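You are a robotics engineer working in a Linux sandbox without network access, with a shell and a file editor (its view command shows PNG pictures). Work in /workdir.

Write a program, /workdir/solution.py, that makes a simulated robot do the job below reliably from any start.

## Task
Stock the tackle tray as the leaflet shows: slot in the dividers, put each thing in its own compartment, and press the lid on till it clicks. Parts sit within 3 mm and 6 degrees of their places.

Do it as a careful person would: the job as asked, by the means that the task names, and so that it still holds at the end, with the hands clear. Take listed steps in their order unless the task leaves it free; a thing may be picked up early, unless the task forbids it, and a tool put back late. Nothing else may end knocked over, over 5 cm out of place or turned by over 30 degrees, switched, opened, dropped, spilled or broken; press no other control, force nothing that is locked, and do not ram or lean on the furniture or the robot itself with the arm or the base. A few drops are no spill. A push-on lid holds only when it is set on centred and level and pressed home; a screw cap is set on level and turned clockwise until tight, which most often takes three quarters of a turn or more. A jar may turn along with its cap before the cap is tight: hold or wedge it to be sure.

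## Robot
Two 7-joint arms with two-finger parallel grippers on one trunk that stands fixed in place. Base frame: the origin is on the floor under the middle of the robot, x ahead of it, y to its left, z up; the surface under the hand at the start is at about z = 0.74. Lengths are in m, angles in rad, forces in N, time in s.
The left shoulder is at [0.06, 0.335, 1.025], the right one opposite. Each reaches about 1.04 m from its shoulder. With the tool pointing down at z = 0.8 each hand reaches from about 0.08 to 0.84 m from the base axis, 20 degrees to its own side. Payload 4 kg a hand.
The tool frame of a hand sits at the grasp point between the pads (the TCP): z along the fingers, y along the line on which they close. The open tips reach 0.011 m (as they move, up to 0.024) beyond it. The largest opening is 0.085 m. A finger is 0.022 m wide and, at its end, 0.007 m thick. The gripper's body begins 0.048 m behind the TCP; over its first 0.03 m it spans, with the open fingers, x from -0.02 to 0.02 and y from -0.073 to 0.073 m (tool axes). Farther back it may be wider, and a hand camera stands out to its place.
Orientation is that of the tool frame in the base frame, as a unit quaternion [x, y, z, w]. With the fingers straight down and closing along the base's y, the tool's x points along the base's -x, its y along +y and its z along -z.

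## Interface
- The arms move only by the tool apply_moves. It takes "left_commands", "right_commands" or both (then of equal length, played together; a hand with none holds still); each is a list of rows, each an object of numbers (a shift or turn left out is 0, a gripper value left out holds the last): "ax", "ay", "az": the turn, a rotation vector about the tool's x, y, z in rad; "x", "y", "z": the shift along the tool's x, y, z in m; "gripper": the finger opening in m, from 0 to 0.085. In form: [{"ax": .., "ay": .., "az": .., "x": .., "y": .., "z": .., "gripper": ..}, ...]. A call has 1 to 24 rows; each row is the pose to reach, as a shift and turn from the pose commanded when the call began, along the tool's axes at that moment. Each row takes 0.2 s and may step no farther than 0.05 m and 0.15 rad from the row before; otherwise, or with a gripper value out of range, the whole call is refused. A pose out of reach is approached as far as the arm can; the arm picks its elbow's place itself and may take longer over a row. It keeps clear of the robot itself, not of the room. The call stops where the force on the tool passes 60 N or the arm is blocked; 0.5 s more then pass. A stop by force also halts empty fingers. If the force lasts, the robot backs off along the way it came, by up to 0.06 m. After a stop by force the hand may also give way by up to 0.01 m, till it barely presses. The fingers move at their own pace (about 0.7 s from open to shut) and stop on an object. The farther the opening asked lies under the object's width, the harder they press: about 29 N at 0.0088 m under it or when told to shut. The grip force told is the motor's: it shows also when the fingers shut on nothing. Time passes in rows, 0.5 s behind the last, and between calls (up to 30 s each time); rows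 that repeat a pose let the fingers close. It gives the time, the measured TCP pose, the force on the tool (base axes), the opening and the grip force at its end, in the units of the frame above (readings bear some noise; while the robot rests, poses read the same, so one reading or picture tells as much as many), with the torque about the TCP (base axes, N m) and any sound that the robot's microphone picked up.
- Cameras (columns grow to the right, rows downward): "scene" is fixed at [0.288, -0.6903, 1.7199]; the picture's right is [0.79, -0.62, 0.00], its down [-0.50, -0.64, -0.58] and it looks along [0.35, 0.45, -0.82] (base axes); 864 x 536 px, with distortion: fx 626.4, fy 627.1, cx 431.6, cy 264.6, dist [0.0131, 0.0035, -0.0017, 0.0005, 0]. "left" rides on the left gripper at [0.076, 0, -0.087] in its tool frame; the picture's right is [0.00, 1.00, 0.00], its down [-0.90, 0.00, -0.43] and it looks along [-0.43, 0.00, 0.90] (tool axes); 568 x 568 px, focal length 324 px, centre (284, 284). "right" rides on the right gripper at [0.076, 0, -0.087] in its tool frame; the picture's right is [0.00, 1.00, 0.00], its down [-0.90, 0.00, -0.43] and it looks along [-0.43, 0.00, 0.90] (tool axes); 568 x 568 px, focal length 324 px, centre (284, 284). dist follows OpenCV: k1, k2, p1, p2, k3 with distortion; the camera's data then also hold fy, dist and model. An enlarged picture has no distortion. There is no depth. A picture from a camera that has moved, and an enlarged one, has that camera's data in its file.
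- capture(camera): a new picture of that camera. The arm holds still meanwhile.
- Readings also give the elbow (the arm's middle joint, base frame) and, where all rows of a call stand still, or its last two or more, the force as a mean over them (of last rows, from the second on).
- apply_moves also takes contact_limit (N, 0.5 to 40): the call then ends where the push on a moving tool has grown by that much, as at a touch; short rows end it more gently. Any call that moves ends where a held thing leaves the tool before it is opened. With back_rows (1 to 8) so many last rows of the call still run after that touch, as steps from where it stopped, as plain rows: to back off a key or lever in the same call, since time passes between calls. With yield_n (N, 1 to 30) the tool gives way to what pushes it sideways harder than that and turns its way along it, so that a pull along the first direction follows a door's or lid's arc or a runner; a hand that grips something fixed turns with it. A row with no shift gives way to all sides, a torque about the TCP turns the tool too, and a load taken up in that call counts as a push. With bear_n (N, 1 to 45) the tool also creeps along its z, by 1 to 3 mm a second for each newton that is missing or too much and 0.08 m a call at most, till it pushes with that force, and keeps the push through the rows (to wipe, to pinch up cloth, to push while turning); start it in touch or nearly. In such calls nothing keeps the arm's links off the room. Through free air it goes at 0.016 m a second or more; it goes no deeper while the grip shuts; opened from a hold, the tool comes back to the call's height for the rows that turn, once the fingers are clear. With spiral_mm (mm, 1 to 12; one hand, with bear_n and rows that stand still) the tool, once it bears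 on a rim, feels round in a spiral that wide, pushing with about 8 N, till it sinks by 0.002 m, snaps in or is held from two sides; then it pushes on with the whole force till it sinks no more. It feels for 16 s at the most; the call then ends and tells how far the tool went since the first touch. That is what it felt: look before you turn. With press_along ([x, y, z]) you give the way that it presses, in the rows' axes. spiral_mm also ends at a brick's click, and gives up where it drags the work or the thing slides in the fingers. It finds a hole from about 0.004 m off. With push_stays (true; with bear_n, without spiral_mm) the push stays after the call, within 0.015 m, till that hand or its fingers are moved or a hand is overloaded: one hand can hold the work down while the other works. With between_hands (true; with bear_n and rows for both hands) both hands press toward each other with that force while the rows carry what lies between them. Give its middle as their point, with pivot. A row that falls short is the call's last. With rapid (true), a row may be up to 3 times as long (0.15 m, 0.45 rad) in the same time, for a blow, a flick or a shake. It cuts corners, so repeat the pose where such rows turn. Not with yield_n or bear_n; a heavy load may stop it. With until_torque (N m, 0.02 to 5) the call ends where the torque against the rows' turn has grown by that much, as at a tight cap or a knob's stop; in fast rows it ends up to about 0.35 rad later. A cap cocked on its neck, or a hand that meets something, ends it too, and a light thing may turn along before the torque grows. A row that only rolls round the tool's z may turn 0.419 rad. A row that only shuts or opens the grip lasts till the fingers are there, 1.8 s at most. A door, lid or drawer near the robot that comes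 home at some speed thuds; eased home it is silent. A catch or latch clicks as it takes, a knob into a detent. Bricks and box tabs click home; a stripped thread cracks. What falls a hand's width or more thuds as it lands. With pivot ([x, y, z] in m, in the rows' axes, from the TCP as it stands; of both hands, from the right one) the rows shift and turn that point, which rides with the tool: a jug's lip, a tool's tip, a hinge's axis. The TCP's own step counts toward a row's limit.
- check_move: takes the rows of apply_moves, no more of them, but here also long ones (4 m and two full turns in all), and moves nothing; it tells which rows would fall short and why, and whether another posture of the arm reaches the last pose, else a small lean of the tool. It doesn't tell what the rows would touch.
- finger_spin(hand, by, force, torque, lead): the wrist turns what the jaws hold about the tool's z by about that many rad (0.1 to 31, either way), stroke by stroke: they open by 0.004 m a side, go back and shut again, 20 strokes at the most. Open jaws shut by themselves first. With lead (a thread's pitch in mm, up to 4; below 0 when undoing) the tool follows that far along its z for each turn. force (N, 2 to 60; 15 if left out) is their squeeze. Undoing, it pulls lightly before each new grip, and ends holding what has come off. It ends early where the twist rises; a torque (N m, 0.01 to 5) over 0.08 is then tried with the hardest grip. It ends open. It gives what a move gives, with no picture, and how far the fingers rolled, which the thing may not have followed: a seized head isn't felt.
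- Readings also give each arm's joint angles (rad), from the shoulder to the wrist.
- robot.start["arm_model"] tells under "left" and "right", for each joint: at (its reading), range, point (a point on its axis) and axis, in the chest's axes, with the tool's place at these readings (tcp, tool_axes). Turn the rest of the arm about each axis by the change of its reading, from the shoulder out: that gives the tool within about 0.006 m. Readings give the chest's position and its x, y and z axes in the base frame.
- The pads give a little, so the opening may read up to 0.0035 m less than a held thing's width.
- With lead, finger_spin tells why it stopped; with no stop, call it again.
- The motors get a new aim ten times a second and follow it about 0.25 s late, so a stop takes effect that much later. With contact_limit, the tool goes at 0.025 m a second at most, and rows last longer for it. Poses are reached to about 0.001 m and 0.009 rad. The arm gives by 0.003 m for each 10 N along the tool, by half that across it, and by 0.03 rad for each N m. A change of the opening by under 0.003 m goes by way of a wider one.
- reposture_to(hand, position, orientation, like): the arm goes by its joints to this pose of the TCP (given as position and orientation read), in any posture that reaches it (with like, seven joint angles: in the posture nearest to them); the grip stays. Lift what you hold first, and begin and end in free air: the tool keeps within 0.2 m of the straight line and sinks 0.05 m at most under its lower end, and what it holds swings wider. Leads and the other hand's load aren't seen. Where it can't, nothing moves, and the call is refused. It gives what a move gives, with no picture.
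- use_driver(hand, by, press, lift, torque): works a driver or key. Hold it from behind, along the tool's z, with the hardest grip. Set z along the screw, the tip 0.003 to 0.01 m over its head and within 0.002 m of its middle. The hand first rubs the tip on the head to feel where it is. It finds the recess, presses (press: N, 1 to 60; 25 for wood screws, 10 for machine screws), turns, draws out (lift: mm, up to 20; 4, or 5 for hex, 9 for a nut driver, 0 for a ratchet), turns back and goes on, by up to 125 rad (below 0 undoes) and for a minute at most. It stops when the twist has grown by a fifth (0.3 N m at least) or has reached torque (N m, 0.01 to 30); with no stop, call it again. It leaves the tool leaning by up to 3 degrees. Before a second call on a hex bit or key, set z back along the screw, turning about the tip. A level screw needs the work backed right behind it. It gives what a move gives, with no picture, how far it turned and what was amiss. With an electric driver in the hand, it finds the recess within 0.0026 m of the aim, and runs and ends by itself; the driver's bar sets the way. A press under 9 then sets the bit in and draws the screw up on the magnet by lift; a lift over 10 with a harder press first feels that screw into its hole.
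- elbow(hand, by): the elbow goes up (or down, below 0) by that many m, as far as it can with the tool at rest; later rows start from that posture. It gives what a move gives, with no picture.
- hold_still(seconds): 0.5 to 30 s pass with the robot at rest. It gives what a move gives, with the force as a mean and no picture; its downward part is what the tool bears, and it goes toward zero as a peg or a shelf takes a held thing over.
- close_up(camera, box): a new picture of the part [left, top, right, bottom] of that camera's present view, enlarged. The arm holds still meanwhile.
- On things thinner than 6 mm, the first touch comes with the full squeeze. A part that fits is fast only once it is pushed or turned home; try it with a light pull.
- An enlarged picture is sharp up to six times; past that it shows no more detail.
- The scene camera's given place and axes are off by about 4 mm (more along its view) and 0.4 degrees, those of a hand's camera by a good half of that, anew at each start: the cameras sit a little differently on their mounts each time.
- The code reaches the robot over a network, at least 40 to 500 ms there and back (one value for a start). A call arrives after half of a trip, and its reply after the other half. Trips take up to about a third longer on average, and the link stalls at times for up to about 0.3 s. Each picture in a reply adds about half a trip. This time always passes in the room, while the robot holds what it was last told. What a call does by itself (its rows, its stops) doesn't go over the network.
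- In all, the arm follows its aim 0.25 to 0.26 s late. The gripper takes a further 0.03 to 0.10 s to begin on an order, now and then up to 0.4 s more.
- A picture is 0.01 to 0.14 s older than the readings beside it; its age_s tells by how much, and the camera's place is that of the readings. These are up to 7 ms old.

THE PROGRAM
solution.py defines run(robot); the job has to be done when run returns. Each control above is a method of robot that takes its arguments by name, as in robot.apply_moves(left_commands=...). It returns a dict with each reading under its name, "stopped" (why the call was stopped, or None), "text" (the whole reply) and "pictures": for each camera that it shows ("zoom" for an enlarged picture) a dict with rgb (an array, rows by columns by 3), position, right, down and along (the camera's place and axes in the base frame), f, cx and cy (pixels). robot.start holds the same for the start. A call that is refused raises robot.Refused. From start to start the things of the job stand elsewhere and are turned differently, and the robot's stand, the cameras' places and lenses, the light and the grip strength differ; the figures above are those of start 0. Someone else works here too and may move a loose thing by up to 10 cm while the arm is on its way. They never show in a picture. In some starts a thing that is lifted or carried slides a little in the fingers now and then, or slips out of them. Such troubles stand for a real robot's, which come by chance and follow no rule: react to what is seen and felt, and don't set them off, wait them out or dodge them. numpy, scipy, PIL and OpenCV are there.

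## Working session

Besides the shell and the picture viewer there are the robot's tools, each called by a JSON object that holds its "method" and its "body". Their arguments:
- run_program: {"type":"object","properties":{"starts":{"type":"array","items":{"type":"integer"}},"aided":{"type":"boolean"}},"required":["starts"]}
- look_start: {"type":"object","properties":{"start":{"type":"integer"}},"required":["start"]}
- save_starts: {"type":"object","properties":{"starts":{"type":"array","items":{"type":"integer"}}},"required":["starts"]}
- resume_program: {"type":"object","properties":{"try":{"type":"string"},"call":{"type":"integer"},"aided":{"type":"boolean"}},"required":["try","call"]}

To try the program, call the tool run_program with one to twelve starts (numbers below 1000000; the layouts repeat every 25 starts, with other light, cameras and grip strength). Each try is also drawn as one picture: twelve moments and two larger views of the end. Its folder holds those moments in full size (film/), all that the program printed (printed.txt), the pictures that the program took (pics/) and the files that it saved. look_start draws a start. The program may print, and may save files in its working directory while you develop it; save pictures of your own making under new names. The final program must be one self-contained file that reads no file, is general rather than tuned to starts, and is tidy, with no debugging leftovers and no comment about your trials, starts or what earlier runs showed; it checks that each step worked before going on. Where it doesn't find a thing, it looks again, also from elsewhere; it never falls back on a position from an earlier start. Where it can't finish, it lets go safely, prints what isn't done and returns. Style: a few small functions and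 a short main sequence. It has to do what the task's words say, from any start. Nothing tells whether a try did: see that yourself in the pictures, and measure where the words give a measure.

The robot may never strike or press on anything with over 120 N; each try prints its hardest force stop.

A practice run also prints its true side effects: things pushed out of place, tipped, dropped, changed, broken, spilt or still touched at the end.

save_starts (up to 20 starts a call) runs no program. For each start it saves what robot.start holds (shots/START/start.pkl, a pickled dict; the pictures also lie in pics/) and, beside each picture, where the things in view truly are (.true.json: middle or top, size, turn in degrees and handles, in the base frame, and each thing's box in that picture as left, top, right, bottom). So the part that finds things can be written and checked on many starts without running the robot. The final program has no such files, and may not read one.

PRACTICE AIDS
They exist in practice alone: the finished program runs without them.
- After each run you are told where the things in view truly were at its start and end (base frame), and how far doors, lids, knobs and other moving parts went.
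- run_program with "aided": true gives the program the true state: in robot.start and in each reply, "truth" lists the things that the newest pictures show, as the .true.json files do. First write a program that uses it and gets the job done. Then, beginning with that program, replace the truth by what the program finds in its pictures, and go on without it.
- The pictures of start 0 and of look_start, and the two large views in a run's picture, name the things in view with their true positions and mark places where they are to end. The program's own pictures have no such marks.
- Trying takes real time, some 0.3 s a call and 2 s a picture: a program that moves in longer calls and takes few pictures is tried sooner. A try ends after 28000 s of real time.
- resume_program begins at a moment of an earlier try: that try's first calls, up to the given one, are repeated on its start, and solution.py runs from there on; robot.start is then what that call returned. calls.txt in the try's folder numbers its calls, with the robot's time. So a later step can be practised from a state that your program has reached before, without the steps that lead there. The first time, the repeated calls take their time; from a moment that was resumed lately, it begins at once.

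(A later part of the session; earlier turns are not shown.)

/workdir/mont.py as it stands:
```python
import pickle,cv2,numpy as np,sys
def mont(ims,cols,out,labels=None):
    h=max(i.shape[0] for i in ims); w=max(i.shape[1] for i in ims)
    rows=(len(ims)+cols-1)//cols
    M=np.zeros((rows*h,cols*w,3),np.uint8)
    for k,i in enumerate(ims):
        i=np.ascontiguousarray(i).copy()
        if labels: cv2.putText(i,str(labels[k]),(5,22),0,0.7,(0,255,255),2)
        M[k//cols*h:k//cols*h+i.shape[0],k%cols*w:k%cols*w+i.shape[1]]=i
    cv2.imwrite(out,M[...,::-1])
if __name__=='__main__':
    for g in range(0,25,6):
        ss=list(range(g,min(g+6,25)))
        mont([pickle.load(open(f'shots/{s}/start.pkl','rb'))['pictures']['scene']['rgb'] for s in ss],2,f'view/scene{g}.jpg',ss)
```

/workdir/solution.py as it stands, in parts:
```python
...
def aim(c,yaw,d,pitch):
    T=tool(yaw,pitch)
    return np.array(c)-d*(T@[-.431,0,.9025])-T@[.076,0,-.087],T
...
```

View /workdir/view/a.jpg

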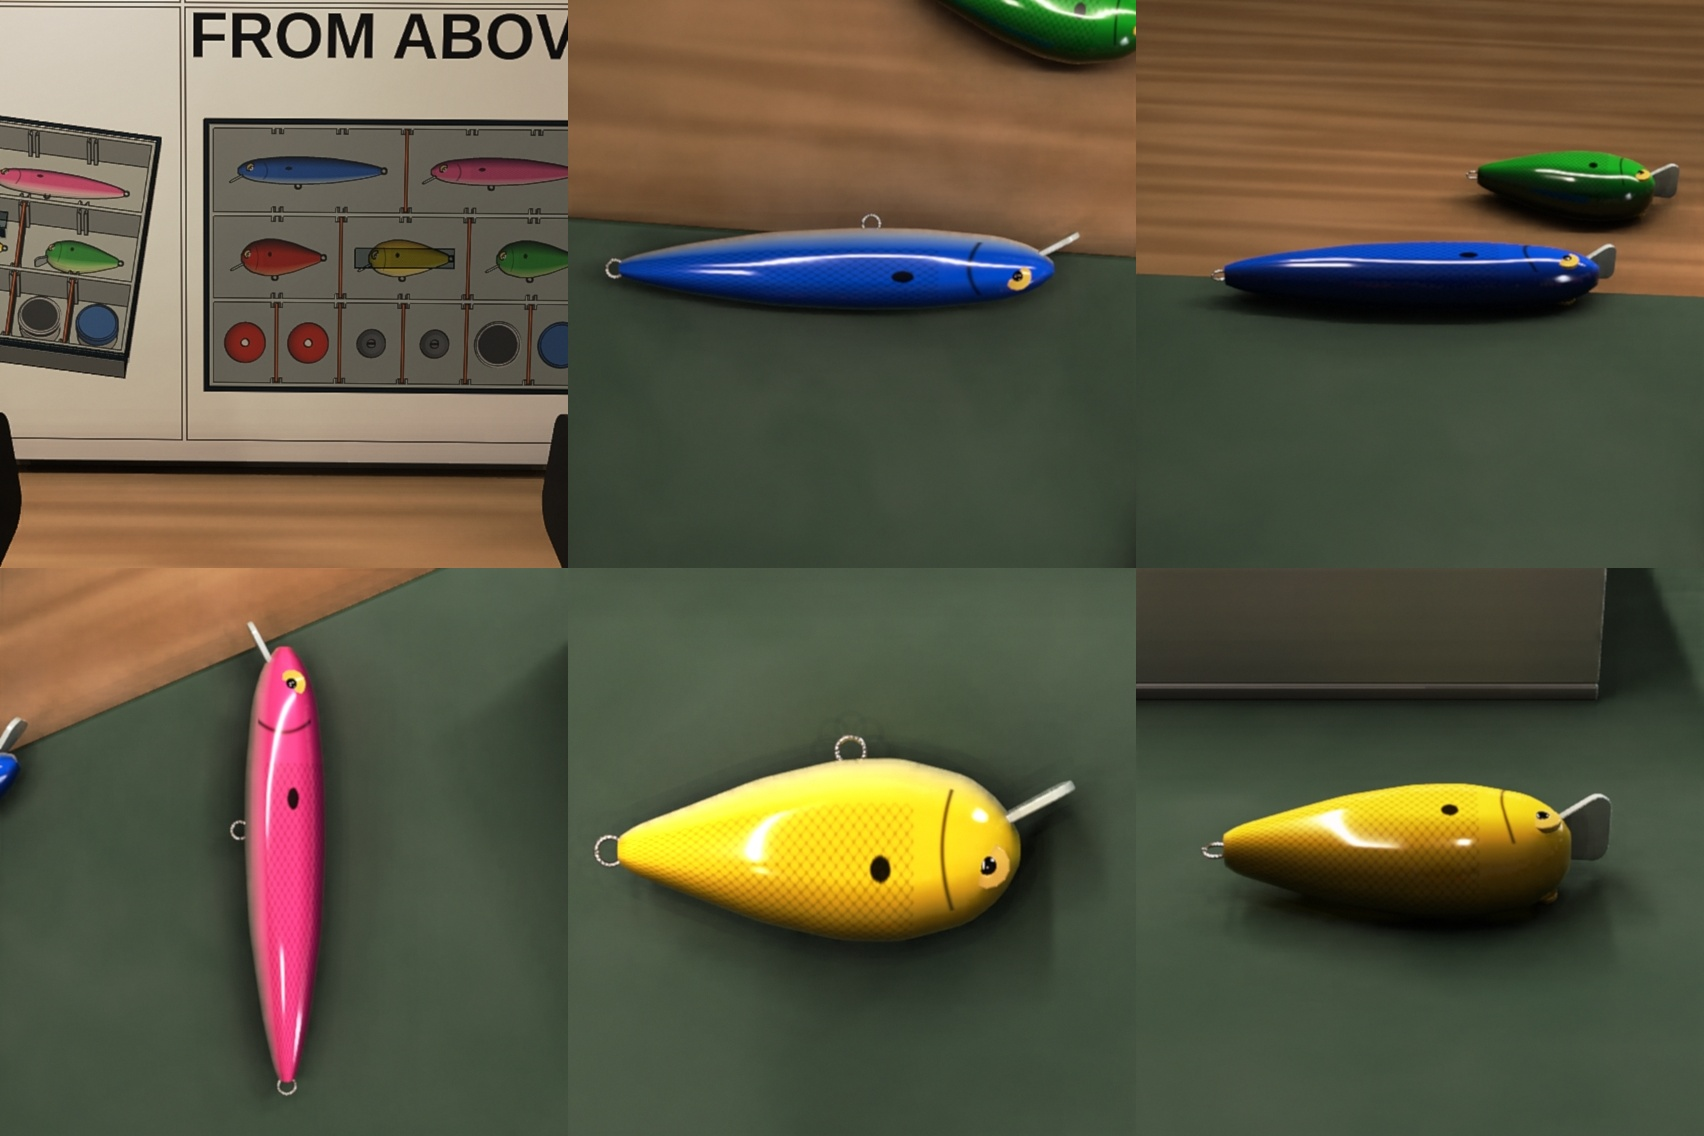

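View /workdir/view/b.jpg

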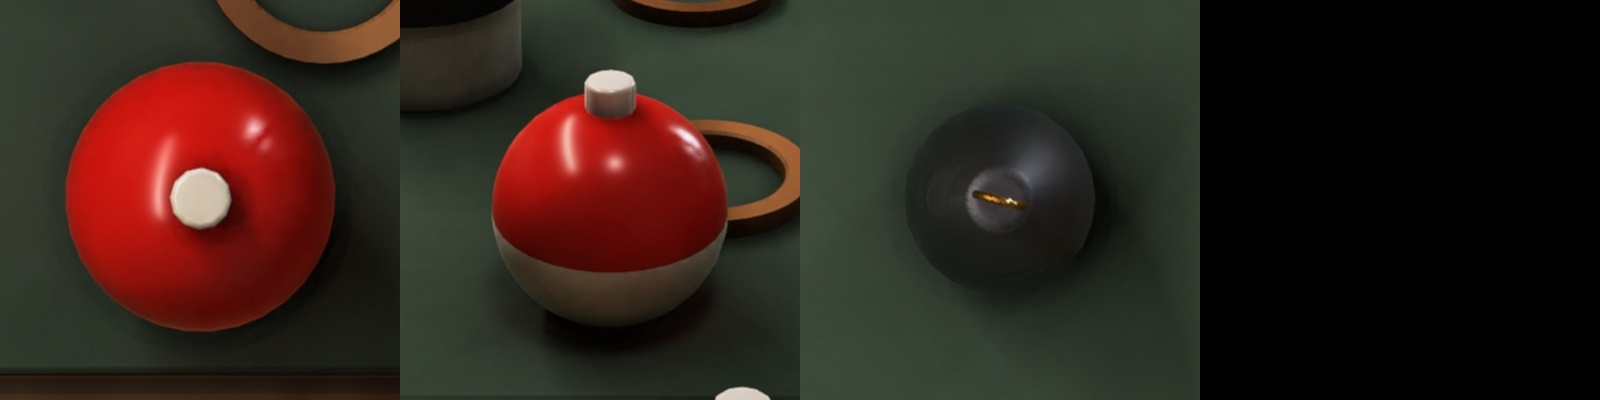

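```bash
cd /workdir; mkdir -p src
cat > src/a_base.py <<'E'
"""Stock the tackle tray as the leaflet shows: dividers, then tackle, then the lid."""
import itertools
from dataclasses import dataclass

import cv2
import numpy as np
from scipy import ndimage
from scipy.optimize import least_squares
from scipy.spatial.transform import Rotation

# The robot (lengths in m, angles in rad).
SHOULDER = {"left": np.array([0.06, 0.335, 1.025]), "right": np.array([0.06, -0.335, 1.025])}
WRIST = 0.31                      # from the TCP back to the wrist
STRETCH = (0.28, 0.715)           # usable distances from shoulder to wrist
TIP = 0.024                       # from the TCP on to the nearly shut finger tips
CAMERA = np.array([0.076, 0.0, -0.087])
CAMERA_TILT, FOCAL, SIDE = 0.445, 323.8, 568

# Heights of the table, the mat on it and the tray on that.
TABLE = 0.74
MAT = TABLE + 0.010
FLOOR = MAT + 0.0025
RIM = MAT + 0.040
TRAVEL = RIM + 0.07

X, Y, Z = np.eye(3)


class Trouble(Exception):
    """A step did not go as planned."""


# ---------------------------------------------------------------- geometry

def unit(v):
    return v / np.maximum(np.linalg.norm(v, axis=-1, keepdims=True), 1e-12)


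def wrap(angle):
    return (angle + np.pi) % (2 * np.pi) - np.pi


def bearing(v):
    return np.arctan2(v[1], v[0])


def turn(vector):
    return Rotation.from_rotvec(vector).as_matrix()


def turn_of(matrix):
    return Rotation.from_matrix(matrix[:3, :3]).as_rotvec()


def swing(a, b):
    """The shortest turn that takes direction a to b, as a rotation vector."""
    axis = np.cross(a, b)
    return unit(axis) * np.arctan2(np.linalg.norm(axis), a @ b)


def frame(position=(0, 0, 0), axes=np.eye(3)):
    pose = np.eye(4)
    pose[:3, :3], pose[:3, 3] = axes, position
    return pose


def shifted(pose, by):
    return frame(by) @ pose


def nudged(pose, step):
    """The pose shifted by step[:3] and turned by step[3:], along its own axes."""
    return pose @ frame(step[:3], turn(step[3:]))


def between(a, b):
    """The step that nudges pose a to pose b."""
    relative = np.linalg.inv(a) @ b
    return np.r_[relative[:3, 3], turn_of(relative)]


def apart(a, b):
    """Distance and angle between two poses."""
    return np.linalg.norm(between(a, b).reshape(2, 3), axis=1)


def placed(pose, points):
    return np.asarray(points) @ pose[:3, :3].T + pose[:3, 3]


def attitude(heading, lean=(0, 0, 0)):
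    """Tool axes: fingers down and camera toward heading, then all tipped by lean."""
    return turn(lean) @ turn(heading * Z) @ np.diag([1.0, -1.0, -1.0])


# ---------------------------------------------------------------- pictures

class View:
    """A hand camera's picture, with the camera's mounting error and colour cast taken out."""

    def __init__(self, picture, arm):
        axes = np.array([picture["right"], picture["down"], picture["along"]]).T
        self.given = frame(picture["position"], turn(turn_of(axes)))
        self.pose = nudged(self.given, arm.mount)
        self.rgb = picture["rgb"].astype(np.float32) / arm.cast
        self.focal = picture["f"]
        self.centre = np.array([picture["cx"], picture["cy"]]) - 0.5
        self.tool, self.gap = arm.pose, arm.gap

    def project(self, points, camera=None):
        camera = self.pose if camera is None else camera
        local = (points - camera[:3, 3]) @ camera[:3, :3]
        return local[..., :2] / np.maximum(local[..., 2:], 1e-3) * self.focal + self.centre

    def shows(self, points):
        """Which points lie in the picture and not behind the camera's own gripper."""
        pixels = self.project(points)
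        inside = ((pixels > 2) & (pixels < np.array(self.rgb.shape[1::-1]) - 3)).all(-1)
        across, down = np.moveaxis((pixels - self.centre) / self.focal, -1, 0)
        return inside & ((down < 0.04 + self.gap) | ((abs(across) < 7 * (self.gap / 2 - 0.003)) & (down < 0.6)))

    def colours(self, points):
        return sample(self.rgb, self.project(points))


def sample(image, pixels):
    pixels = pixels.astype(np.float32)
    return cv2.remap(image, pixels[..., 0], pixels[..., 1], cv2.INTER_LINEAR, borderMode=cv2.BORDER_REPLICATE)


class Grid:
    """A level patch of the bench, cut into square cells."""

    def __init__(self, middle, half, cell=0.001):
        self.cell, self.corner = cell, np.asarray(middle[:2]) - half
        self.shape = tuple(np.round(2 * np.broadcast_to(half, 2) / cell).astype(int))

    def points(self, z, cells=None):
        cells = np.moveaxis(np.indices(self.shape), 0, -1) if cells is None else np.asarray(cells)
        return np.concatenate([self.corner + cells * self.cell, np.full(cells.shape[:-1] + (1,), z)], -1)

    def cells(self, points):
        cells = np.round((points[..., :2] - self.corner) / self.cell).astype(np.int32)
        return np.clip(cells, 0, np.array(self.shape, np.int32) - 1)

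    def picture(self, view, z):
        """The view as seen from straight above, true for height z, and where it is valid."""
        points = self.points(z)
        return view.colours(points), view.shows(points)


def find_pattern(grid, response, z, points, yaws):
    """The level pose at which the pattern of points best matches a response map, and how well."""
    half = np.linalg.norm(points[:, :2], axis=1).max() + 0.01
    patch, best = Grid((0, 0), half, grid.cell), (-1.0, None)
    response = np.pad(cv2.GaussianBlur(response.astype(np.float32), (0, 0), 1), patch.shape[0] // 2)
    for yaw in yaws:
        pattern = np.zeros(patch.shape, np.float32)
        pattern[tuple(patch.cells(points @ turn(yaw * Z).T).T)] = 1
        match = cv2.matchTemplate(response, pattern / pattern.sum(), cv2.TM_CCORR)
        if match.max() > best[0]:
            best = match.max(), frame(grid.points(z, np.unravel_index(match.argmax(), match.shape)), turn(yaw * Z))
    return best[::-1]


def find_edges(view, image, points, inward, reach):
    """Search across an outline for its edges; inward holds its normals in the picture.

    A grey image has to grow brighter inward; in a colour image any change counts.
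    Gives the edges' pixels and strengths."""
    scale = view.focal / np.linalg.norm(points.mean(0) - view.pose[:3, 3])
    span = max(2.0, reach * scale) + 1
    steps = np.arange(-span, span, 0.5)
    lines = view.project(points)[:, None] + inward[:, None] * steps[:, None]
    along = inward[:, None, ::-1] * [-1, 1]
    profile = np.mean([sample(image, lines + k * along) for k in (-2, -1, 0, 1, 2)], axis=0)
    slope = 2 * ndimage.gaussian_filter1d(profile, 1.5, axis=1, order=1, mode="nearest")
    slope = slope if slope.ndim == 2 else np.linalg.norm(slope, axis=2)
    peak = 1 + (slope * (1 - 0.6 * (steps / span) ** 2))[:, 1:-1].argmax(1)
    before, top, after = (slope[np.arange(len(peak)), peak + k] for k in (-1, 0, 1))
    offset = steps[peak] + 0.5 * np.clip(0.5 * (before - after) / np.minimum(before - 2 * top + after, -1e-9), -1, 1)
    return view.project(points) + inward * offset[:, None], top * view.shows(points)


def straight_edges(lines, spacing):
    """Points, directions and inward normals along lines given as (start, end, inward)."""
    rows = []
    for start, end, inward in np.array(lines, float):
        count = max(2, round(np.linalg.norm(end - start) / spacing))
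        rows += [(point, unit(end - start), inward) for point in np.linspace(start, end, count)]
    return np.moveaxis(np.array(rows), 1, 0)


def match_lines(view, image, pose, edges, reach, least):
    """Pair the points of straight edges with the picture: (view, points, pixels, normals)."""
    points, along, inward = edges
    here = view.project(placed(pose, points))
    normal = unit(view.project(placed(pose, points + 1e-3 * along)) - here)[:, ::-1] * [-1, 1]
    normal *= np.sign(((view.project(placed(pose, points + 1e-3 * inward)) - here) * normal).sum(1))[:, None]
    pixels, strength = find_edges(view, image, placed(pose, points), normal, reach)
    return view, points[strength > least], pixels[strength > least], normal[strength > least]


def misfit(matches, pose, mount=None):
    """How far, in mm, each matched point lies from its edge."""
    parts = []
    for view, points, pixels, normal in matches:
        camera = view.pose if mount is None else nudged(view.given, mount)
        points = placed(pose, points)
        size = 1000 * np.linalg.norm(points - view.pose[:3, 3], axis=1) / view.focal
        parts.append(((view.project(points, camera) - pixels) * normal).sum(1) * size)
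    return np.concatenate(parts)


def solve(errors, leeway, reach):
    """Robust least squares for a step whose entries are expected to be of about the size leeway."""
    leeway, scale = np.asarray(leeway, float), 250 * reach

    def softened(x):
        e = errors(x * leeway) / scale
        return np.r_[np.sign(e) * np.sqrt(np.log1p(e * e)), x]

    return least_squares(softened, np.zeros(len(leeway)), method="lm", max_nfev=12 * len(leeway), xtol=1e-4).x * leeway


def fit_pose(match, views, pose, leeway, reaches):
    """Draw a pose onto the edges that match() finds; gives it and the number of points that fit."""
    for reach in reaches:
        matches = [match(view, pose, reach) for view in views]
        pose = nudged(pose, solve(lambda step: misfit(matches, nudged(pose, step)), leeway, reach))
    return pose, (abs(misfit(matches, pose)) < 0.6).sum() / len(views)


# ---------------------------------------------------------------- arms

class Arm:
    def __init__(self, robot, side):
        self.robot, self.side, self.shoulder = robot, side, SHOULDER[side]
        self.mount, self.cast = np.zeros(6), np.ones(3, np.float32)
        self.read(robot.start)
        self.aim = self.pose

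    def read(self, reply):
        self.reply = reply
        self.pose = frame(reply[self.side + "_position"], Rotation.from_quat(reply[self.side + "_orientation"]).as_matrix())
        self.gap = reply[self.side + "_finger_gap"]
        self.force = np.array(reply[self.side + "_contact_force"])

    def wrist(self, pose):
        """The wrist's place, from the shoulder."""
        return pose[:3, 3] - WRIST * pose[:3, 2] - self.shoulder

    def angles(self, pose, roll=0.0):
        """Heading and lean of a tool pose, the heading unwound so that the wrist is rolled by about roll."""
        lean = swing(-Z, pose[:3, 2])
        middle = bearing(self.wrist(pose)) + roll
        return np.r_[middle + wrap(bearing(turn(-lean) @ pose[:3, 0]) - middle), lean]

    def reaches(self, pose):
        wrist = self.wrist(pose)
        return STRETCH[0] < np.linalg.norm(wrist) < STRETCH[1] and abs(self.angles(pose)[0] - bearing(wrist)) < 2.6

    def path(self, goals, pace):
        """Poses, a row apart, that lead through the goals without winding the wrist past its stop."""
        roll = self.reply[self.side + "_joint angles"][6] * (0.5 if self.side == "right" else -0.5)
        here, poses = np.r_[self.aim[:3, 3], self.angles(self.aim, roll)], []
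        for goal in goals:
            there = np.r_[goal[:3, 3], self.angles(goal)]
            way = there - here
            rows = int(max(np.linalg.norm(way[:3]) / pace, (abs(way[3]) + np.linalg.norm(way[4:])) / 0.145)) + 1
            poses += [frame(s[:3], attitude(s[3], s[4:])) for s in np.linspace(here, there, rows + 1)[1:]]
            here = there
        return poses

    def play(self, poses, gap=None, **options):
        """Send poses as rows; tells whether they all ran without a stop."""
        for first in range(0, len(poses), 24):
            part = poses[first:first + 24]
            rows = [dict(zip(("x", "y", "z", "ax", "ay", "az"), between(self.aim, pose).tolist())) for pose in part]
            if gap is not None:
                rows[0]["gripper"] = float(gap)
            self.read(self.robot.apply_moves(**{self.side + "_commands": rows}, **options))
            short = "out of reach" in self.reply["text"]
            astray = (apart(self.pose, part[-1]) > (0.004, 0.02)).any() and np.linalg.norm(self.force) < 3
            self.aim = self.pose if short or astray or self.reply["stopped"] else part[-1]
            if short and (apart(self.pose, part[-1]) > (0.004, 0.03)).any():
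                raise Trouble(f"the {self.side} arm fell short")
            if self.reply["stopped"]:
                return False
        return True

    def move(self, *goals, gap=None, pace=0.04, rest=1):
        if not self.play(self.path(goals, pace) + [goals[-1]] * rest, gap):
            raise Trouble(f"the {self.side} arm was stopped")

    def feel(self, goal, limit=4.0, pace=0.005):
        """Move gently until something is touched; tells whether the goal was reached."""
        return self.play(self.path([goal], pace), contact_limit=limit)

    def travel(self, goal, gap=None):
        """Rise, cross above everything on the bench and come to the goal."""
        over = [shifted(pose, (TRAVEL - pose[2, 3]) * Z) for pose in (self.aim, goal) if pose[2, 3] < TRAVEL]
        if self.aim[2, 3] < TRAVEL - 0.01 and gap is not None:
            self.move(over.pop(0), rest=0)
        self.move(*over, goal, gap=gap)

    def grip(self, gap):
        self.play([self.aim] * 2, gap)

    def park(self):
        spot = self.shoulder * [0, 1.7, 0] + [0.42, 0, 0.98]
        if np.linalg.norm(self.aim[:3, 3] - spot) > 0.02:
            self.travel(frame(spot, attitude(bearing(spot - self.shoulder))))

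    def snap(self, point=None, size=None):
        """A picture from where the hand is; enlarged to a field of that size round the point, if given."""
        if point is None:
            return View(self.robot.capture(camera=self.side)["pictures"][self.side], self)
        local = turn(CAMERA_TILT * Y) @ (placed(np.linalg.inv(self.pose), point) - CAMERA)
        half = int(np.clip(FOCAL * size / 2 * np.linalg.norm(local) / local[2] ** 2, 48, SIDE / 2))
        column, row = np.clip(SIDE / 2 + FOCAL * np.array([local[1], -local[0]]) / local[2], half, SIDE - half).astype(int).tolist()
        reply = self.robot.close_up(camera=self.side, box=[column - half, row - half, column + half, row + half])
        return View(reply["pictures"]["zoom"], self)

    def face(self, point, distance, twist=0.0, slant=0.0):
        """Point the camera at the point, slanting that much from the vertical along the heading.

        The heading is twist from straight out. Short of reach, the camera stays nearer."""
        out = unit((point - self.shoulder) * [1, 1, 0])
        axes = attitude(bearing(out) + twist) @ turn((CAMERA_TILT + slant) * Y)
        pose = frame(point - axes @ (CAMERA + distance * turn(-CAMERA_TILT * Y) @ Z), axes)
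        for _ in range(40):
            stretch = np.linalg.norm(self.wrist(pose))
            pose = shifted(pose, out * (np.clip(stretch, STRETCH[0] + 0.04, STRETCH[1] - 0.01) - stretch))
        self.travel(pose, gap=0.085)


E
cat > src/b_tray.py <<'E'
# ---------------------------------------------------------------- the tray
# Its frame lies in the middle of its rim: x across the lanes, away from the robot; y along them.

TRAY_HALF = np.array([0.0925, 0.1375])
WALL, LANE, SLOT = 0.0025, 0.06083, 0.045


def wall_tops():
    """Both edges of every wall's top, but for the stretches beside the slots."""
    lines = []
    for side, k in itertools.product((-1, 1), range(6)):
        for x in LANE * np.array([-1.5, -0.5, 0.5, 1.5]) + side * 0.0014:
            lines.append([(x, (k - 2.8) * SLOT, 0), (x, (k - 2.2) * SLOT, 0), -side * X])
        x, y = (k // 2 - 1) * LANE, (-1) ** k * (TRAY_HALF[1] - WALL / 2) + side * 0.0014
        lines.append([(x - 0.024, y, 0), (x + 0.024, y, 0), -side * Y])
    return straight_edges(lines, 0.004)


WALL_TOPS = wall_tops()
LEVEL = np.array([0.01, 0.01, 0, 0, 0, 0.05])


def match_tray(view, pose, reach):
    return match_lines(view, view.rgb.mean(2), pose, WALL_TOPS, reach, 6)


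def spot_tray(view):
    """Roughly where the tray is: its wall tops make a ladder of thin white lines."""
    grid = Grid(view.pose[:3, 3], 0.4, 0.002)
    image, valid = grid.picture(view, RIM)
    thin = cv2.morphologyEx(image.min(2), cv2.MORPH_TOPHAT, np.ones((5, 5)))
    pose, score = find_pattern(grid, np.minimum(thin / 50, 1) * valid, RIM, WALL_TOPS[0], np.radians(np.arange(-45, 46, 1.5)))
    return pose if score > 0.2 else None


def find_tray(arm):
    for spot in ((0.66, -0.2), (0.66, -0.4), (0.66, 0.0), (0.5, -0.2)):
        arm.face(np.array([*spot, RIM]), 0.36, slant=-0.25)
        view = arm.snap()
        tray = spot_tray(view)
        if tray is not None:
            return tray, view
    raise Trouble("the tray was not found")


def calibrate(arm, views, tray, leeway):
    """Find the camera's mounting error and colour cast, and the tray, from views of the tray."""
    loose = [0.01] * 3 + [0.02] * 3
    poses = [fit_pose(match_tray, [view], tray, loose, (0.008, 0.004, 0.002))[0] for view in views]
    matches = [match_tray(view, pose, 0.001) for view, pose in zip(views, poses)]
    for reach in (0.01, 0.003, 0.001):
        step = solve(lambda s: misfit(matches, nudged(tray, s[:6]), arm.mount + s[6:]), [*leeway, *loose], reach)
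        tray, arm.mount = nudged(tray, step[:6]), arm.mount + step[6:]
    if np.median(abs(misfit(matches, tray, arm.mount))) > 0.4:
        raise Trouble(f"the {arm.side} camera's views of the tray disagree")
    white = np.median(views[-1].colours(placed(tray, Grid((0, 0), TRAY_HALF * 0.8, 0.004).points(0))), axis=(0, 1))
    arm.cast = arm.cast * white / white.mean()
    return tray


def circle_tray(arm, tray):
    views = []
    for twist, slant, aside in ((1.5, -0.3, 0.04), (0, 0.1, 0), (-1.5, -0.3, -0.04)):
        arm.face(placed(tray, (-0.03, -aside, 0)), 0.25, twist, slant)
        views.append(arm.snap())
    return views


E
cat > src/dbg.py <<'E'
# ---- debug
import pickle, time
LOG=[]
def keep(tag,v,**k):
    d=dict(v.__dict__);d['rgb']=None;d['raw']=cv2.imencode('.png',v.raw)[1];LOG.append((tag,d,k))
_vi=View.__init__
def _init(self,picture,arm):
    _vi(self,picture,arm);self.raw=picture['rgb'];self.cast=arm.cast.copy();self.side=arm.side;self.n=len(LOG);self.t=arm.reply['t'];keep('v',self)
View.__init__=_init
np.set_printoptions(suppress=True,linewidth=200,precision=2)
def show(p): return f"{np.round(p[:3,3]*1e3,1)} {np.round(np.degrees(turn_of(p)),2)}"
E
cat > src/x_collect.py <<'E'
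def run(robot):
  try:
    left,right=Arm(robot,'left'),Arm(robot,'right')
    left.park()
    tray,v=find_tray(right);print('rough',show(tray))
    tray=calibrate(right,[v]+circle_tray(right,tray),tray,LEVEL);print('tray',show(tray),right.mount*1e3,right.cast)
    M={'tray':tray}
    right.face(placed(tray,(-.19,0,0)),.2,0,-.2);M['rack']=right.snap().n
    right.face(placed(tray,(-.16,-.36,-.03)),.36,0,-.2);M['lid']=right.snap().n
    right.park()
    t2=calibrate(left,circle_tray(left,tray),tray,LEVEL);print('left tray',show(t2),left.mount*1e3,left.cast)
    M['survey']=[]
    for x,y in ((-.2,.1),(-.2,.34),(.02,.3)):
        left.face(placed(tray,(x,y,-.04)),.32,0,-.2);M['survey'].append(left.snap().n)
    M['things']=[]
    for t in TRUTH(robot):
        c=np.array(t['centre']);s=max(t['size'])+.06
        if not(t['tilt'] or 'sink' in t['name'] or np.random.rand()<.3): continue
        left.face(c,.2);a=left.snap(c,s).n
        left.face(c,.18,1.2,-.4);b=left.snap(c,s).n
        M['things'].append((t,a,b))
  finally:
    pickle.dump((LOG,M),open('log.pkl','wb'))
def TRUTH(robot):
    t=robot.start['truth'];t=t['things'] if isinstance(t,dict) else t
    return [x for x in t if x['name']!='divider']
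E
cat src/a_base.py src/b_tray.py src/dbg.py src/x_collect.py > solution.py
cat > t1.py <<'E'
from solution import *
class R: pass
for s in range(0,25,3):
    r=R();r.start=pickle.load(open(f'shots/{s}/start.pkl','rb'));a=Arm(r,'right');v=View(r.start['pictures']['right'],a)
    t=time.time();p=spot_tray(v)
    if p is None: print(s,None);continue
    q,n=fit_pose(match_tray,[v],p,LEVEL,(.006,.003,.001));print(s,show(p),show(q),n,time.time()-t)
E
python3 t1.py
```

```text
0 [ 691.  -129.3  790. ] [0. 0. 0.] [ 689.6 -130.8  790. ] [ 0.    0.   -0.05] 228.0 0.2906327247619629
3 [ 640.2 -124.3  790. ] [0. 0. 0.] [ 639.5 -124.9  790. ] [0.  0.  0.1] 242.0 0.26940441131591797
6 [ 639.  -277.3  790. ] [0. 0. 0.] [ 638.4 -277.7  790. ] [0.   0.   0.44] 227.0 0.2854752540588379
9 [ 695.  -278.3  790. ] [0. 0. 0.] [ 693.5 -278.9  790. ] [0.   0.   0.22] 185.0 0.2763245105743408
12 [ 636.5 -130.   790. ] [0. 0. 0.] [ 635.8 -131.1  790. ] [0.   0.   0.11] 194.0 0.2830781936645508
15 [ 645.8 -279.7  790. ] [0. 0. 0.] [ 644.1 -280.5  790. ] [0.  0.  0.1] 274.0 0.2920799255371094
18 [ 626.  -226.2  790. ] [0. 0. 0.] [ 625.5 -228.1  790. ] [0.   0.   0.24] 153.0 0.2599031925201416
21 [ 639.5 -127.2  790. ] [0. 0. 0.] [ 639.3 -129.1  790. ] [0.   0.   0.03] 267.0 0.2558267116546631
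24 [ 643.  -231.5  790. ] [0. 0. 0.] [ 641.9 -232.4  790. ] [ 0.   0.  -0.1] 213.0 0.2709922790527344
```

{"method": "run_program", "body": {"starts": [27,53,36,16,42,19], "aided": true}}

```text
start 27: the program ran to its end; ended at 93 s after 54 calls; force stops 0; side effects: none; picture: runs/009_start27/film.png
truly, at the start (base frame, m): divider middle [0.57, -0.104, 0.767], turned 0.0 degrees; divider middle [0.57, -0.14, 0.767], turned 0.0 degrees; divider middle [0.57, -0.176, 0.767], turned 0.0 degrees; divider middle [0.57, -0.212, 0.767], turned 0.0 degrees; divider middle [0.57, -0.248, 0.767], turned 0.0 degrees; divider middle [0.57, -0.284, 0.767], turned 0.0 degrees; divider middle [0.57, -0.32, 0.767], turned 0.0 degrees; divider middle [0.57, -0.356, 0.767], turned 0.0 degrees; blue minnow lure middle [0.874, 0.081, 0.755], turned -163.0 degrees; pink minnow lure middle [0.813, -0.025, 0.758], turned 8.0 degrees; red crankbait middle [0.619, 0.213, 0.749], turned 61.0 degrees; yellow crankbait middle [0.532, -0.048, 0.759], turned 168.0 degrees; green crankbait middle [0.608, -0.055, 0.759], turned 78.0 degrees; round bobber middle [0.619, 0.051, 0.766], turned 85.0 degrees; round bobber middle [0.81, 0.035, 0.766], turned -64.0 degrees; bell sinker middle [0.913, 0.027, 0.752], turned 52.0 degrees
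truly, at the end (base frame, m): divider middle [0.57, -0.104, 0.767], turned 0.0 degrees; divider middle [0.57, -0.14, 0.767], turned 0.0 degrees; divider middle [0.57, -0.176, 0.767], turned 0.0 degrees; divider middle [0.57, -0.212, 0.767], turned 0.0 degrees; divider middle [0.57, -0.248, 0.767], turned 0.0 degrees; divider middle [0.57, -0.284, 0.767], turned 0.0 degrees; divider middle [0.57, -0.32, 0.767], turned 0.0 degrees; divider middle [0.57, -0.356, 0.767], turned 0.0 degrees; blue minnow lure middle [0.874, 0.081, 0.755], turned -163.0 degrees; pink minnow lure middle [0.813, -0.025, 0.758], turned 8.0 degrees; red crankbait middle [0.619, 0.213, 0.749], turned 61.0 degrees; green crankbait middle [0.608, -0.055, 0.759], turned 78.0 degrees; round bobber middle [0.619, 0.051, 0.766], turned 85.0 degrees; round bobber middle [0.81, 0.035, 0.766], turned -64.0 degrees; bell sinker middle [0.913, 0.027, 0.752], turned 52.0 degrees; bell sinker middle [0.539, 0.163, 0.762], turned 40.0 degrees
rough [ 740.3 -228.5  790. ] [0. 0. 0.]
tray [ 740.5 -229.9  790. ] [ 0.    0.   -0.02] [ 0.85 -0.97  2.69  1.34  1.17  2.3 ] [1.06 1.   0.94]
left tray [ 740.3 -229.4  790. ] [0.   0.   0.02] [-2.73  0.45 -4.73  0.39  1.79 -0.32] [1.06 1.02 0.93]

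start 53: the program ran to its end; ended at 95 s after 54 calls; force stops 0; side effects: none; picture: runs/009_start53/film.png
truly, at the start (base frame, m): divider middle [0.47, -0.004, 0.767], turned 0.0 degrees; divider middle [0.47, -0.04, 0.767], turned 0.0 degrees; divider middle [0.47, -0.076, 0.767], turned 0.0 degrees; divider middle [0.47, -0.112, 0.767], turned 0.0 degrees; divider middle [0.47, -0.148, 0.767], turned 0.0 degrees; divider middle [0.47, -0.184, 0.767], turned 0.0 degrees; divider middle [0.47, -0.22, 0.767], turned 0.0 degrees; divider middle [0.47, -0.256, 0.767], turned 0.0 degrees; blue minnow lure middle [0.736, 0.141, 0.758], turned -54.0 degrees; pink minnow lure middle [0.536, 0.072, 0.758], turned 68.0 degrees; red crankbait middle [0.627, 0.292, 0.752], turned -83.0 degrees; yellow crankbait middle [0.73, 0.259, 0.759], turned -114.0 degrees; green crankbait middle [0.539, 0.311, 0.749], turned 32.0 degrees; round bobber middle [0.415, 0.232, 0.766], turned 47.0 degrees; round bobber middle [0.47, 0.231, 0.766], turned -24.0 degrees; bell sinker middle [0.663, 0.162, 0.762], turned -12.0 degrees
truly, at the end (base frame, m): divider middle [0.47, -0.004, 0.767], turned 0.0 degrees; divider middle [0.47, -0.04, 0.767], turned 0.0 degrees; divider middle [0.47, -0.076, 0.767], turned 0.0 degrees; divider middle [0.47, -0.112, 0.767], turned 0.0 degrees; divider middle [0.47, -0.148, 0.767], turned 0.0 degrees; divider middle [0.47, -0.184, 0.767], turned 0.0 degrees; divider middle [0.47, -0.22, 0.767], turned 0.0 degrees; divider middle [0.47, -0.256, 0.767], turned 0.0 degrees; blue minnow lure middle [0.736, 0.141, 0.758], turned -54.0 degrees; pink minnow lure middle [0.536, 0.072, 0.758], turned 68.0 degrees;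 red crankbait middle [0.627, 0.292, 0.752], turned -83.0 degrees; yellow crankbait middle [0.73, 0.259, 0.759], turned -114.0 degrees; green crankbait middle [0.539, 0.311, 0.749], turned 32.0 degrees; round bobber middle [0.415, 0.232, 0.766], turned 47.0 degrees; round bobber middle [0.47, 0.231, 0.766], turned -24.0 degrees; bell sinker middle [0.663, 0.162, 0.762], turned -12.0 degrees
rough [ 640.1 -124.6  790. ] [0. 0. 0.]
tray [ 639.7 -129.9  790. ] [0.   0.   0.16] [ 2.01 -0.34 -3.89  1.54  3.64 -1.07] [1.05 1.03 0.92]
left tray [ 639.8 -129.9  790. ] [ 0.    0.   -0.26] [ 0.74 -0.81 -0.78  5.19 -1.    3.8 ] [1.03 1.03 0.95]

start 36: the program ran to its end; ended at 125 s after 67 calls; force stops 0; side effects: none; picture: runs/009_start36/film.png
truly, at the start (base frame, m): divider middle [0.52, -0.004, 0.767], turned 0.0 degrees; divider middle [0.52, -0.04, 0.767], turned 0.0 degrees; divider middle [0.52, -0.076, 0.767], turned 0.0 degrees; divider middle [0.52, -0.112, 0.767], turned 0.0 degrees; divider middle [0.52, -0.148, 0.767], turned 0.0 degrees; divider middle [0.52, -0.184, 0.767], turned 0.0 degrees; divider middle [0.52, -0.22, 0.767], turned 0.0 degrees; divider middle [0.52, -0.256, 0.767], turned 0.0 degrees; blue minnow lure middle [0.831, 0.114, 0.753], turned 154.0 degrees; pink minnow lure middle [0.639, 0.294, 0.748], turned -157.0 degrees; red crankbait middle [0.502, 0.307, 0.749], turned 46.0 degrees; yellow crankbait middle [0.711, 0.169, 0.759], turned 96.0 degrees; green crankbait middle [0.519, 0.087, 0.759], turned -170.0 degrees; round bobber middle [0.447, 0.316, 0.753], turned -69.0 degrees; round bobber middle [0.438, -0.014, 0.754], turned 94.0 degrees; bell sinker middle [0.772, 0.056, 0.762], turned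 81.0 degrees
truly, at the end (base frame, m): divider middle [0.52, -0.004, 0.767], turned 0.0 degrees; divider middle [0.52, -0.04, 0.767], turned 0.0 degrees; divider middle [0.52, -0.076, 0.767], turned 0.0 degrees; divider middle [0.52, -0.22, 0.767], turned 0.0 degrees; divider middle [0.52, -0.256, 0.767], turned 0.0 degrees; blue minnow lure middle [0.831, 0.114, 0.753], turned 154.0 degrees; pink minnow lure middle [0.639, 0.294, 0.748], turned -157.0 degrees; red crankbait middle [0.502, 0.307, 0.749], turned 46.0 degrees; yellow crankbait middle [0.711, 0.169, 0.759], turned 96.0 degrees; green crankbait middle [0.519, 0.087, 0.759], turned -170.0 degrees; round bobber middle [0.447, 0.316, 0.753], turned -69.0 degrees; round bobber middle [0.438, -0.014, 0.754], turned 94.0 degrees; bell sinker middle [0.772, 0.056, 0.762], turned 81.0 degrees; bell sinker middle [0.646, 0.141, 0.762], turned -110.0 degrees; split shot pot middle [0.589, 0.109, 0.761], turned -73.0 degrees; swivel pot middle [0.749, 0.247, 0.761], turned -41.0 degrees
rough [ 688.3 -130.4  790. ] [0. 0. 0.]
tray [ 689.5 -129.5  790. ] [ 0.    0.   -0.04] [-1.65 -3.04 -1.69 -1.8  -1.59  3.76] [1.04 1.02 0.94]
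left tray [ 690.4 -128.7  790. ] [ 0.    0.   -0.02] [-1.82  0.44 -0.37  6.16 -0.35  2.22] [1.07 1.01 0.92]

start 16: the program ran to its end; ended at 82 s after 44 calls; force stops 0; side effects: none; picture: runs/009_start16/film.png
truly, at the start (base frame, m): divider middle [0.52, -0.154, 0.767], turned 0.0 degrees; divider middle [0.52, -0.19, 0.767], turned 0.0 degrees; divider middle [0.52, -0.226, 0.767], turned 0.0 degrees; divider middle [0.52, -0.262, 0.767], turned 0.0 degrees; divider middle [0.52, -0.298, 0.767], turned 0.0 degrees; divider middle [0.52, -0.334, 0.767], turned 0.0 degrees; divider middle [0.52, -0.37, 0.767], turned 0.0 degrees; divider middle [0.52, -0.406, 0.767], turned 0.0 degrees; blue minnow lure middle [0.67, 0.09, 0.758], turned 94.0 degrees; pink minnow lure middle [0.732, -0.092, 0.758], turned -30.0 degrees; red crankbait middle [0.496, -0.061, 0.759], turned -160.0 degrees; yellow crankbait middle [0.561, 0.167, 0.749], turned -158.0 degrees; green crankbait middle [0.829, 0.0, 0.749], turned -117.0 degrees; round bobber middle [0.737, 0.137, 0.756], turned -163.0 degrees; round bobber middle [0.48, 0.142, 0.754], turned 22.0 degrees; bell sinker middle [0.604, 0.115, 0.762], turned -179.0 degrees
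truly, at the end (base frame, m): divider middle [0.52, -0.154, 0.767], turned 0.0 degrees; divider middle [0.52, -0.19, 0.767], turned 0.0 degrees; divider middle [0.52, -0.226, 0.767], turned 0.0 degrees; divider middle [0.52, -0.262, 0.767], turned 0.0 degrees; divider middle [0.52, -0.298, 0.767], turned 0.0 degrees; divider middle [0.52, -0.334, 0.767], turned 0.0 degrees; divider middle [0.52, -0.37, 0.767], turned 0.0 degrees; divider middle [0.52, -0.406, 0.767], turned 0.0 degrees; blue minnow lure middle [0.67, 0.09, 0.758], turned 94.0 degrees; pink minnow lure middle [0.732, -0.092, 0.758], turned -30.0 degrees; red crankbait middle [0.496, -0.061, 0.759], turned -160.0 degrees; yellow crankbait middle [0.561, 0.167, 0.749], turned -158.0 degrees; green crankbait middle [0.829, 0.0, 0.749], turned -117.0 degrees; round bobber middle [0.737, 0.137, 0.756], turned -163.0 degrees; round bobber middle [0.48, 0.142, 0.754], turned 22.0 degrees; bell sinker middle [0.604, 0.115, 0.762], turned -179.0 degrees
rough [ 691.3 -280.1  790. ] [0. 0. 0.]
tray [ 689.3 -279.7  790. ] [0.   0.   0.25] [-0.42  1.53  0.78 -0.08  2.02 -4.61] [1.03 1.02 0.95]
left tray [ 690.3 -279.7  790. ] [ 0.    0.   -0.03] [-0.63  1.09  0.06  3.83  1.58  2.46] [1.03 1.04 0.93]

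start 42: the program ran to its end; ended at 66 s after 38 calls; force stops 0; side effects: none; picture: runs/009_start42/film.png
truly, at the start (base frame, m): divider middle [0.47, -0.104, 0.767], turned 0.0 degrees; divider middle [0.47, -0.14, 0.767], turned 0.0 degrees; divider middle [0.47, -0.176, 0.767], turned 0.0 degrees; divider middle [0.47, -0.212, 0.767], turned 0.0 degrees; divider middle [0.47, -0.248, 0.767], turned 0.0 degrees; divider middle [0.47, -0.284, 0.767], turned 0.0 degrees; divider middle [0.47, -0.32, 0.767], turned 0.0 degrees; divider middle [0.47, -0.356, 0.767], turned 0.0 degrees; blue minnow lure middle [0.773, 0.052, 0.755], turned 147.0 degrees; pink minnow lure middle [0.665, 0.067, 0.758], turned 105.0 degrees; red crankbait middle [0.597, 0.191, 0.749], turned -172.0 degrees; yellow crankbait middle [0.499, -0.037, 0.759], turned -111.0 degrees; green crankbait middle [0.541, 0.057, 0.759], turned -78.0 degrees; round bobber middle [0.447, 0.192, 0.756], turned 107.0 degrees; round bobber middle [0.739, -0.06, 0.766], turned -75.0 degrees; bell sinker middle [0.658, -0.05, 0.762], turned -130.0 degrees
truly, at the end (base frame, m): divider middle [0.47, -0.104, 0.767], turned 0.0 degrees; divider middle [0.47, -0.14, 0.767], turned 0.0 degrees; divider middle [0.47, -0.176, 0.767], turned 0.0 degrees; divider middle [0.47, -0.212, 0.767], turned 0.0 degrees; divider middle [0.47, -0.248, 0.767], turned 0.0 degrees; divider middle [0.47, -0.284, 0.767], turned 0.0 degrees; divider middle [0.47, -0.32, 0.767], turned 0.0 degrees; divider middle [0.47, -0.356, 0.767], turned 0.0 degrees; blue minnow lure middle [0.773, 0.052, 0.755], turned 147.0 degrees; pink minnow lure middle [0.665, 0.067, 0.758], turned 105.0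 degrees; red crankbait middle [0.597, 0.191, 0.749], turned -172.0 degrees; yellow crankbait middle [0.499, -0.037, 0.759], turned -111.0 degrees; green crankbait middle [0.541, 0.057, 0.759], turned -78.0 degrees; round bobber middle [0.447, 0.192, 0.756], turned 107.0 degrees; round bobber middle [0.739, -0.06, 0.766], turned -75.0 degrees; bell sinker middle [0.658, -0.05, 0.762], turned -130.0 degrees
rough [ 642.2 -225.2  790. ] [0. 0. 0.]
tray [ 640.1 -228.7  790. ] [0.   0.   0.26] [ 2.74  1.75  0.36  1.47 -2.07 -1.7 ] [1.06 1.01 0.92]
left tray [ 640.1 -229.6  790. ] [ 0.    0.   -0.12] [ 0.88 -2.57  0.78 -2.3  -2.03  6.31] [1.07 1.02 0.91]

start 19: the program ran to its end; ended at 107 s after 49 calls; force stops 0; side effects: none; picture: runs/009_start19/film.png
truly, at the start (base frame, m): divider middle [0.52, -0.054, 0.767], turned 0.0 degrees; divider middle [0.52, -0.09, 0.767], turned 0.0 degrees; divider middle [0.52, -0.126, 0.767], turned 0.0 degrees; divider middle [0.52, -0.162, 0.767], turned 0.0 degrees; divider middle [0.52, -0.198, 0.767], turned 0.0 degrees; divider middle [0.52, -0.234, 0.767], turned 0.0 degrees; divider middle [0.52, -0.27, 0.767], turned 0.0 degrees; divider middle [0.52, -0.306, 0.767], turned 0.0 degrees; blue minnow lure middle [0.697, 0.016, 0.758], turned 31.0 degrees; pink minnow lure middle [0.848, 0.157, 0.748], turned -60.0 degrees; red crankbait middle [0.584, 0.076, 0.759], turned -6.0 degrees; yellow crankbait middle [0.556, 0.252, 0.749], turned 102.0 degrees; green crankbait middle [0.672, 0.258, 0.749], turned -22.0 degrees; round bobber middle [0.783, 0.049, 0.766], turned 170.0 degrees; round bobber middle [0.78, 0.209, 0.766], turned 28.0 degrees; bell sinker middle [0.432, 0.12, 0.749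], turned 120.0 degrees
truly, at the end (base frame, m): divider middle [0.52, -0.054, 0.767], turned 0.0 degrees; divider middle [0.52, -0.09, 0.767], turned 0.0 degrees; divider middle [0.52, -0.126, 0.767], turned 0.0 degrees; divider middle [0.52, -0.162, 0.767], turned 0.0 degrees; divider middle [0.52, -0.198, 0.767], turned 0.0 degrees; divider middle [0.52, -0.234, 0.767], turned 0.0 degrees; divider middle [0.52, -0.27, 0.767], turned 0.0 degrees; divider middle [0.52, -0.306, 0.767], turned 0.0 degrees; blue minnow lure middle [0.697, 0.016, 0.758], turned 31.0 degrees; pink minnow lure middle [0.848, 0.157, 0.748], turned -60.0 degrees; red crankbait middle [0.584, 0.076, 0.759], turned -6.0 degrees; yellow crankbait middle [0.556, 0.252, 0.749], turned 102.0 degrees; green crankbait middle [0.672, 0.258, 0.749], turned -22.0 degrees; round bobber middle [0.783, 0.049, 0.766], turned 170.0 degrees; round bobber middle [0.78, 0.209, 0.766], turned 28.0 degrees; bell sinker middle [0.432, 0.12, 0.749], turned 120.0 degrees
rough [ 687.5 -179.8  790. ] [0. 0. 0.]
tray [ 689.6 -180.1  790. ] [0.  0.  0.2] [ 0.42 -1.02 -2.75  2.91 -0.28 -3.31] [1.11 1.01 0.89]
left tray [ 689.9 -179.2  790. ] [0.   0.   0.04] [ 0.27 -0.43 -3.87  2.47  1.35  3.03] [1.08 1.03 0.9 ]
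```

```bash
cd /workdir; cat > off.py <<'E'
import glob,sys,os
def load_src(*names):
    return ''.join(open(f'/workdir/src/{n}.py').read() for n in names)
exec(''.join(open(f).read() for f in sorted(glob.glob('/workdir/src/[a-h]_*.py'))))
import pickle,time
from mont import mont
np.set_printoptions(suppress=True,linewidth=200,precision=2)
def show(p): return f"{np.round(p[:3,3]*1e3,1)} {np.round(np.degrees(turn_of(p)),1)}"
def load(run):
    LOG,M=pickle.load(open(f'{run}/log.pkl','rb'));V=[]
    for tag,d,k in LOG:
        v=View.__new__(View);v.__dict__.update(d);v.raw=cv2.imdecode(d['raw'],1);v.rgb=v.raw.astype(np.float32)/d['cast'];V.append(v)
    return V,M
def u8(a): return np.ascontiguousarray(np.clip(a,0,255).astype(np.uint8))
E
cat > t2.py <<'E'
from off import *
for run in sorted(glob.glob('runs/009_*')):
    V,M=load(run);t=M['tray'][:3,3];T=frame([round(t[0],2),round(t[1],2),RIM]);print(run)
    for i in (0,1,2,3,6,7,8):
        v=V[i];v.pose=v.given
        p,n=fit_pose(match_tray,[v],T,[.01]*3+[.02]*3,(.008,.004,.002,.001))
        m=between(v.given,T@np.linalg.inv(p)@v.given)
        print('  ',v.side,m*1e3,n,round(np.median(abs(misfit([match_tray(v,p,.001)],p))),2),between(T,p)*1e3)
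E
python3 t2.py | head -32
```

```text
runs/009_start16
   right [-1.29 -0.18  2.59 -2.22  4.47 -0.47] 209.0 0.79 [ 1.02  0.54  2.02  4.59 -1.25 -1.57]
   right [-0.6   1.61  1.19  0.57  5.22  0.01] 331.0 0.21 [-0.55  1.73  0.54 -0.34  5.01 -1.52]
   right [-0.21  1.08  0.48  0.78  1.53  0.01] 323.0 0.22 [0.81 0.25 0.54 1.44 0.92 0.17]
   right [-1.02  0.    0.42 -3.79  1.01  0.08] 294.0 0.21 [-0.52 -1.18  0.32 -3.47 -1.83 -0.2 ]
   left [-1.63  2.07  1.25  6.97  6.2   3.12] 136.0 0.13 [ 0.74  0.56 -0.75  1.    9.72  1.14]
   left [0.22 0.65 0.14 2.71 0.31 1.64] 374.0 0.19 [0.19 0.29 0.07 2.04 1.78 1.66]
   left [-0.63 -1.28 -0.07 -5.57  4.14 -0.76] 100.0 0.1 [-0.04 -0.6   0.78 -6.67  0.68 -1.96]
runs/009_start19
   right [ 0.29 -1.17 -2.95  3.3  -0.48  0.12] 468.0 0.18 [-2.97 -0.55 -2.4  -1.15  3.12  0.24]
   right [ 0.28 -1.07 -2.66  3.16  1.09  0.52] 441.0 0.06 [-0.26 -2.61 -2.14 -3.28  0.82  0.17]
   right [ 0.35 -1.24 -2.72  3.53 -0.07  0.35] 426.0 0.05 [-1.89 -0.13 -3.03 -0.99  3.39  0.34]
   right [ 0.13 -1.28 -2.69  2.25 -1.22  0.35] 396.0 0.06 [-1.11  2.33 -2.15  1.68  1.83  0.69]
   left [ 1.03  0.34 -3.87  3.43  0.45  3.3 ] 255.0 0.09 [-1.82  0.12 -3.93 -1.31  3.46  3.02]
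   left [ 1.1  -1.25 -3.71  1.88  0.65  3.29] 397.0 0.09 [-0.2   1.94 -3.9   1.46  1.23  3.34]
   left [ 0.78 -0.95 -3.51  0.4  -1.17  3.04] 267.0 0.09 [ 1.87  1.75 -3.08  0.44 -0.04  3.25]
runs/009_start27
   right [ 0.37 -1.56  3.83 -1.83  3.6   1.96] 293.0 0.44 [-0.27  1.69  3.88  4.28 -0.91  1.  ]
   right [ 0.63 -1.55  2.69 -0.68  0.34  1.59] 437.0 0.2 [-0.75 -0.51  2.98  0.66  0.81  1.42]
   right [ 1.05 -0.44  2.72  1.08  0.59  1.92] 411.0 0.17 [-1.17  1.07  2.6   0.2   1.12  1.98]
   right [ 1.22 -1.95  2.59 -1.37  1.78  2.52] 357.0 0.18 [ 1.44  1.28  3.05 -0.6  -2.74  1.89]
   left [-3.45  1.54 -3.49  4.24  5.71  1.12] 160.0 0.08 [ 0.86 -1.99 -4.95  1.37  7.04 -0.63]
   left [-2.09  0.02 -4.58 -0.43  1.7  -0.28] 390.0 0.19 [-0.64 -1.64 -4.5   1.02 -1.46 -0.1 ]
   left [-1.44 -0.16 -4.32 -3.09 -1.19 -0.87] 80.0 0.04 [-1.1   1.47 -4.53 -1.72  2.92 -0.49]
runs/009_start36
   right [-0.09 -3.74 -0.91 -2.75 -4.7   2.96] 247.0 0.55 [-2.71 -2.26 -0.32 -3.15 -3.51  4.03]
   right [-1.08 -2.78 -1.75 -3.02 -2.35  3.12] 423.0 0.16 [ 1.97 -1.94 -0.93  3.23 -0.71  3.67]
   right [-0.39 -3.41 -1.78 -2.38 -3.39  2.39] 411.0 0.16 [-2.06 -1.96 -1.95 -2.65 -3.43  2.02]
   right [-1.31 -4.14 -1.81 -3.08 -3.51  2.44] 400.0 0.16 [-3.5   2.49 -0.63 -3.93  1.    3.36]
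   left [-1.36  1.86  0.2   7.3   0.41  1.87] 301.0 0.08 [ 1.02 -0.61 -0.36 -4.56  5.78  1.66]
   left [-0.69 -0.05 -0.35  6.27  0.06  2.01] 415.0 0.06 [-1.66  0.48 -0.66  3.73  5.05  1.98]
   left [-1.14 -0.53 -0.02  4.72 -2.73  1.19] 326.0 0.1 [-0.56  2.5   0.13  5.21 -0.51  1.94]
```

```bash
cd /workdir; cat > t3.py <<'E'
from off import *
ims=[]
for run in ('runs/009_start16','runs/009_start42'):
    V,M=load(run)
    ims+=[V[i].raw[:430] for i in [0,M['rack'],M['lid']]+M['survey']]
mont(ims,3,'view/a.jpg')
E
python3 t3.py
```

```text
(no output)
```

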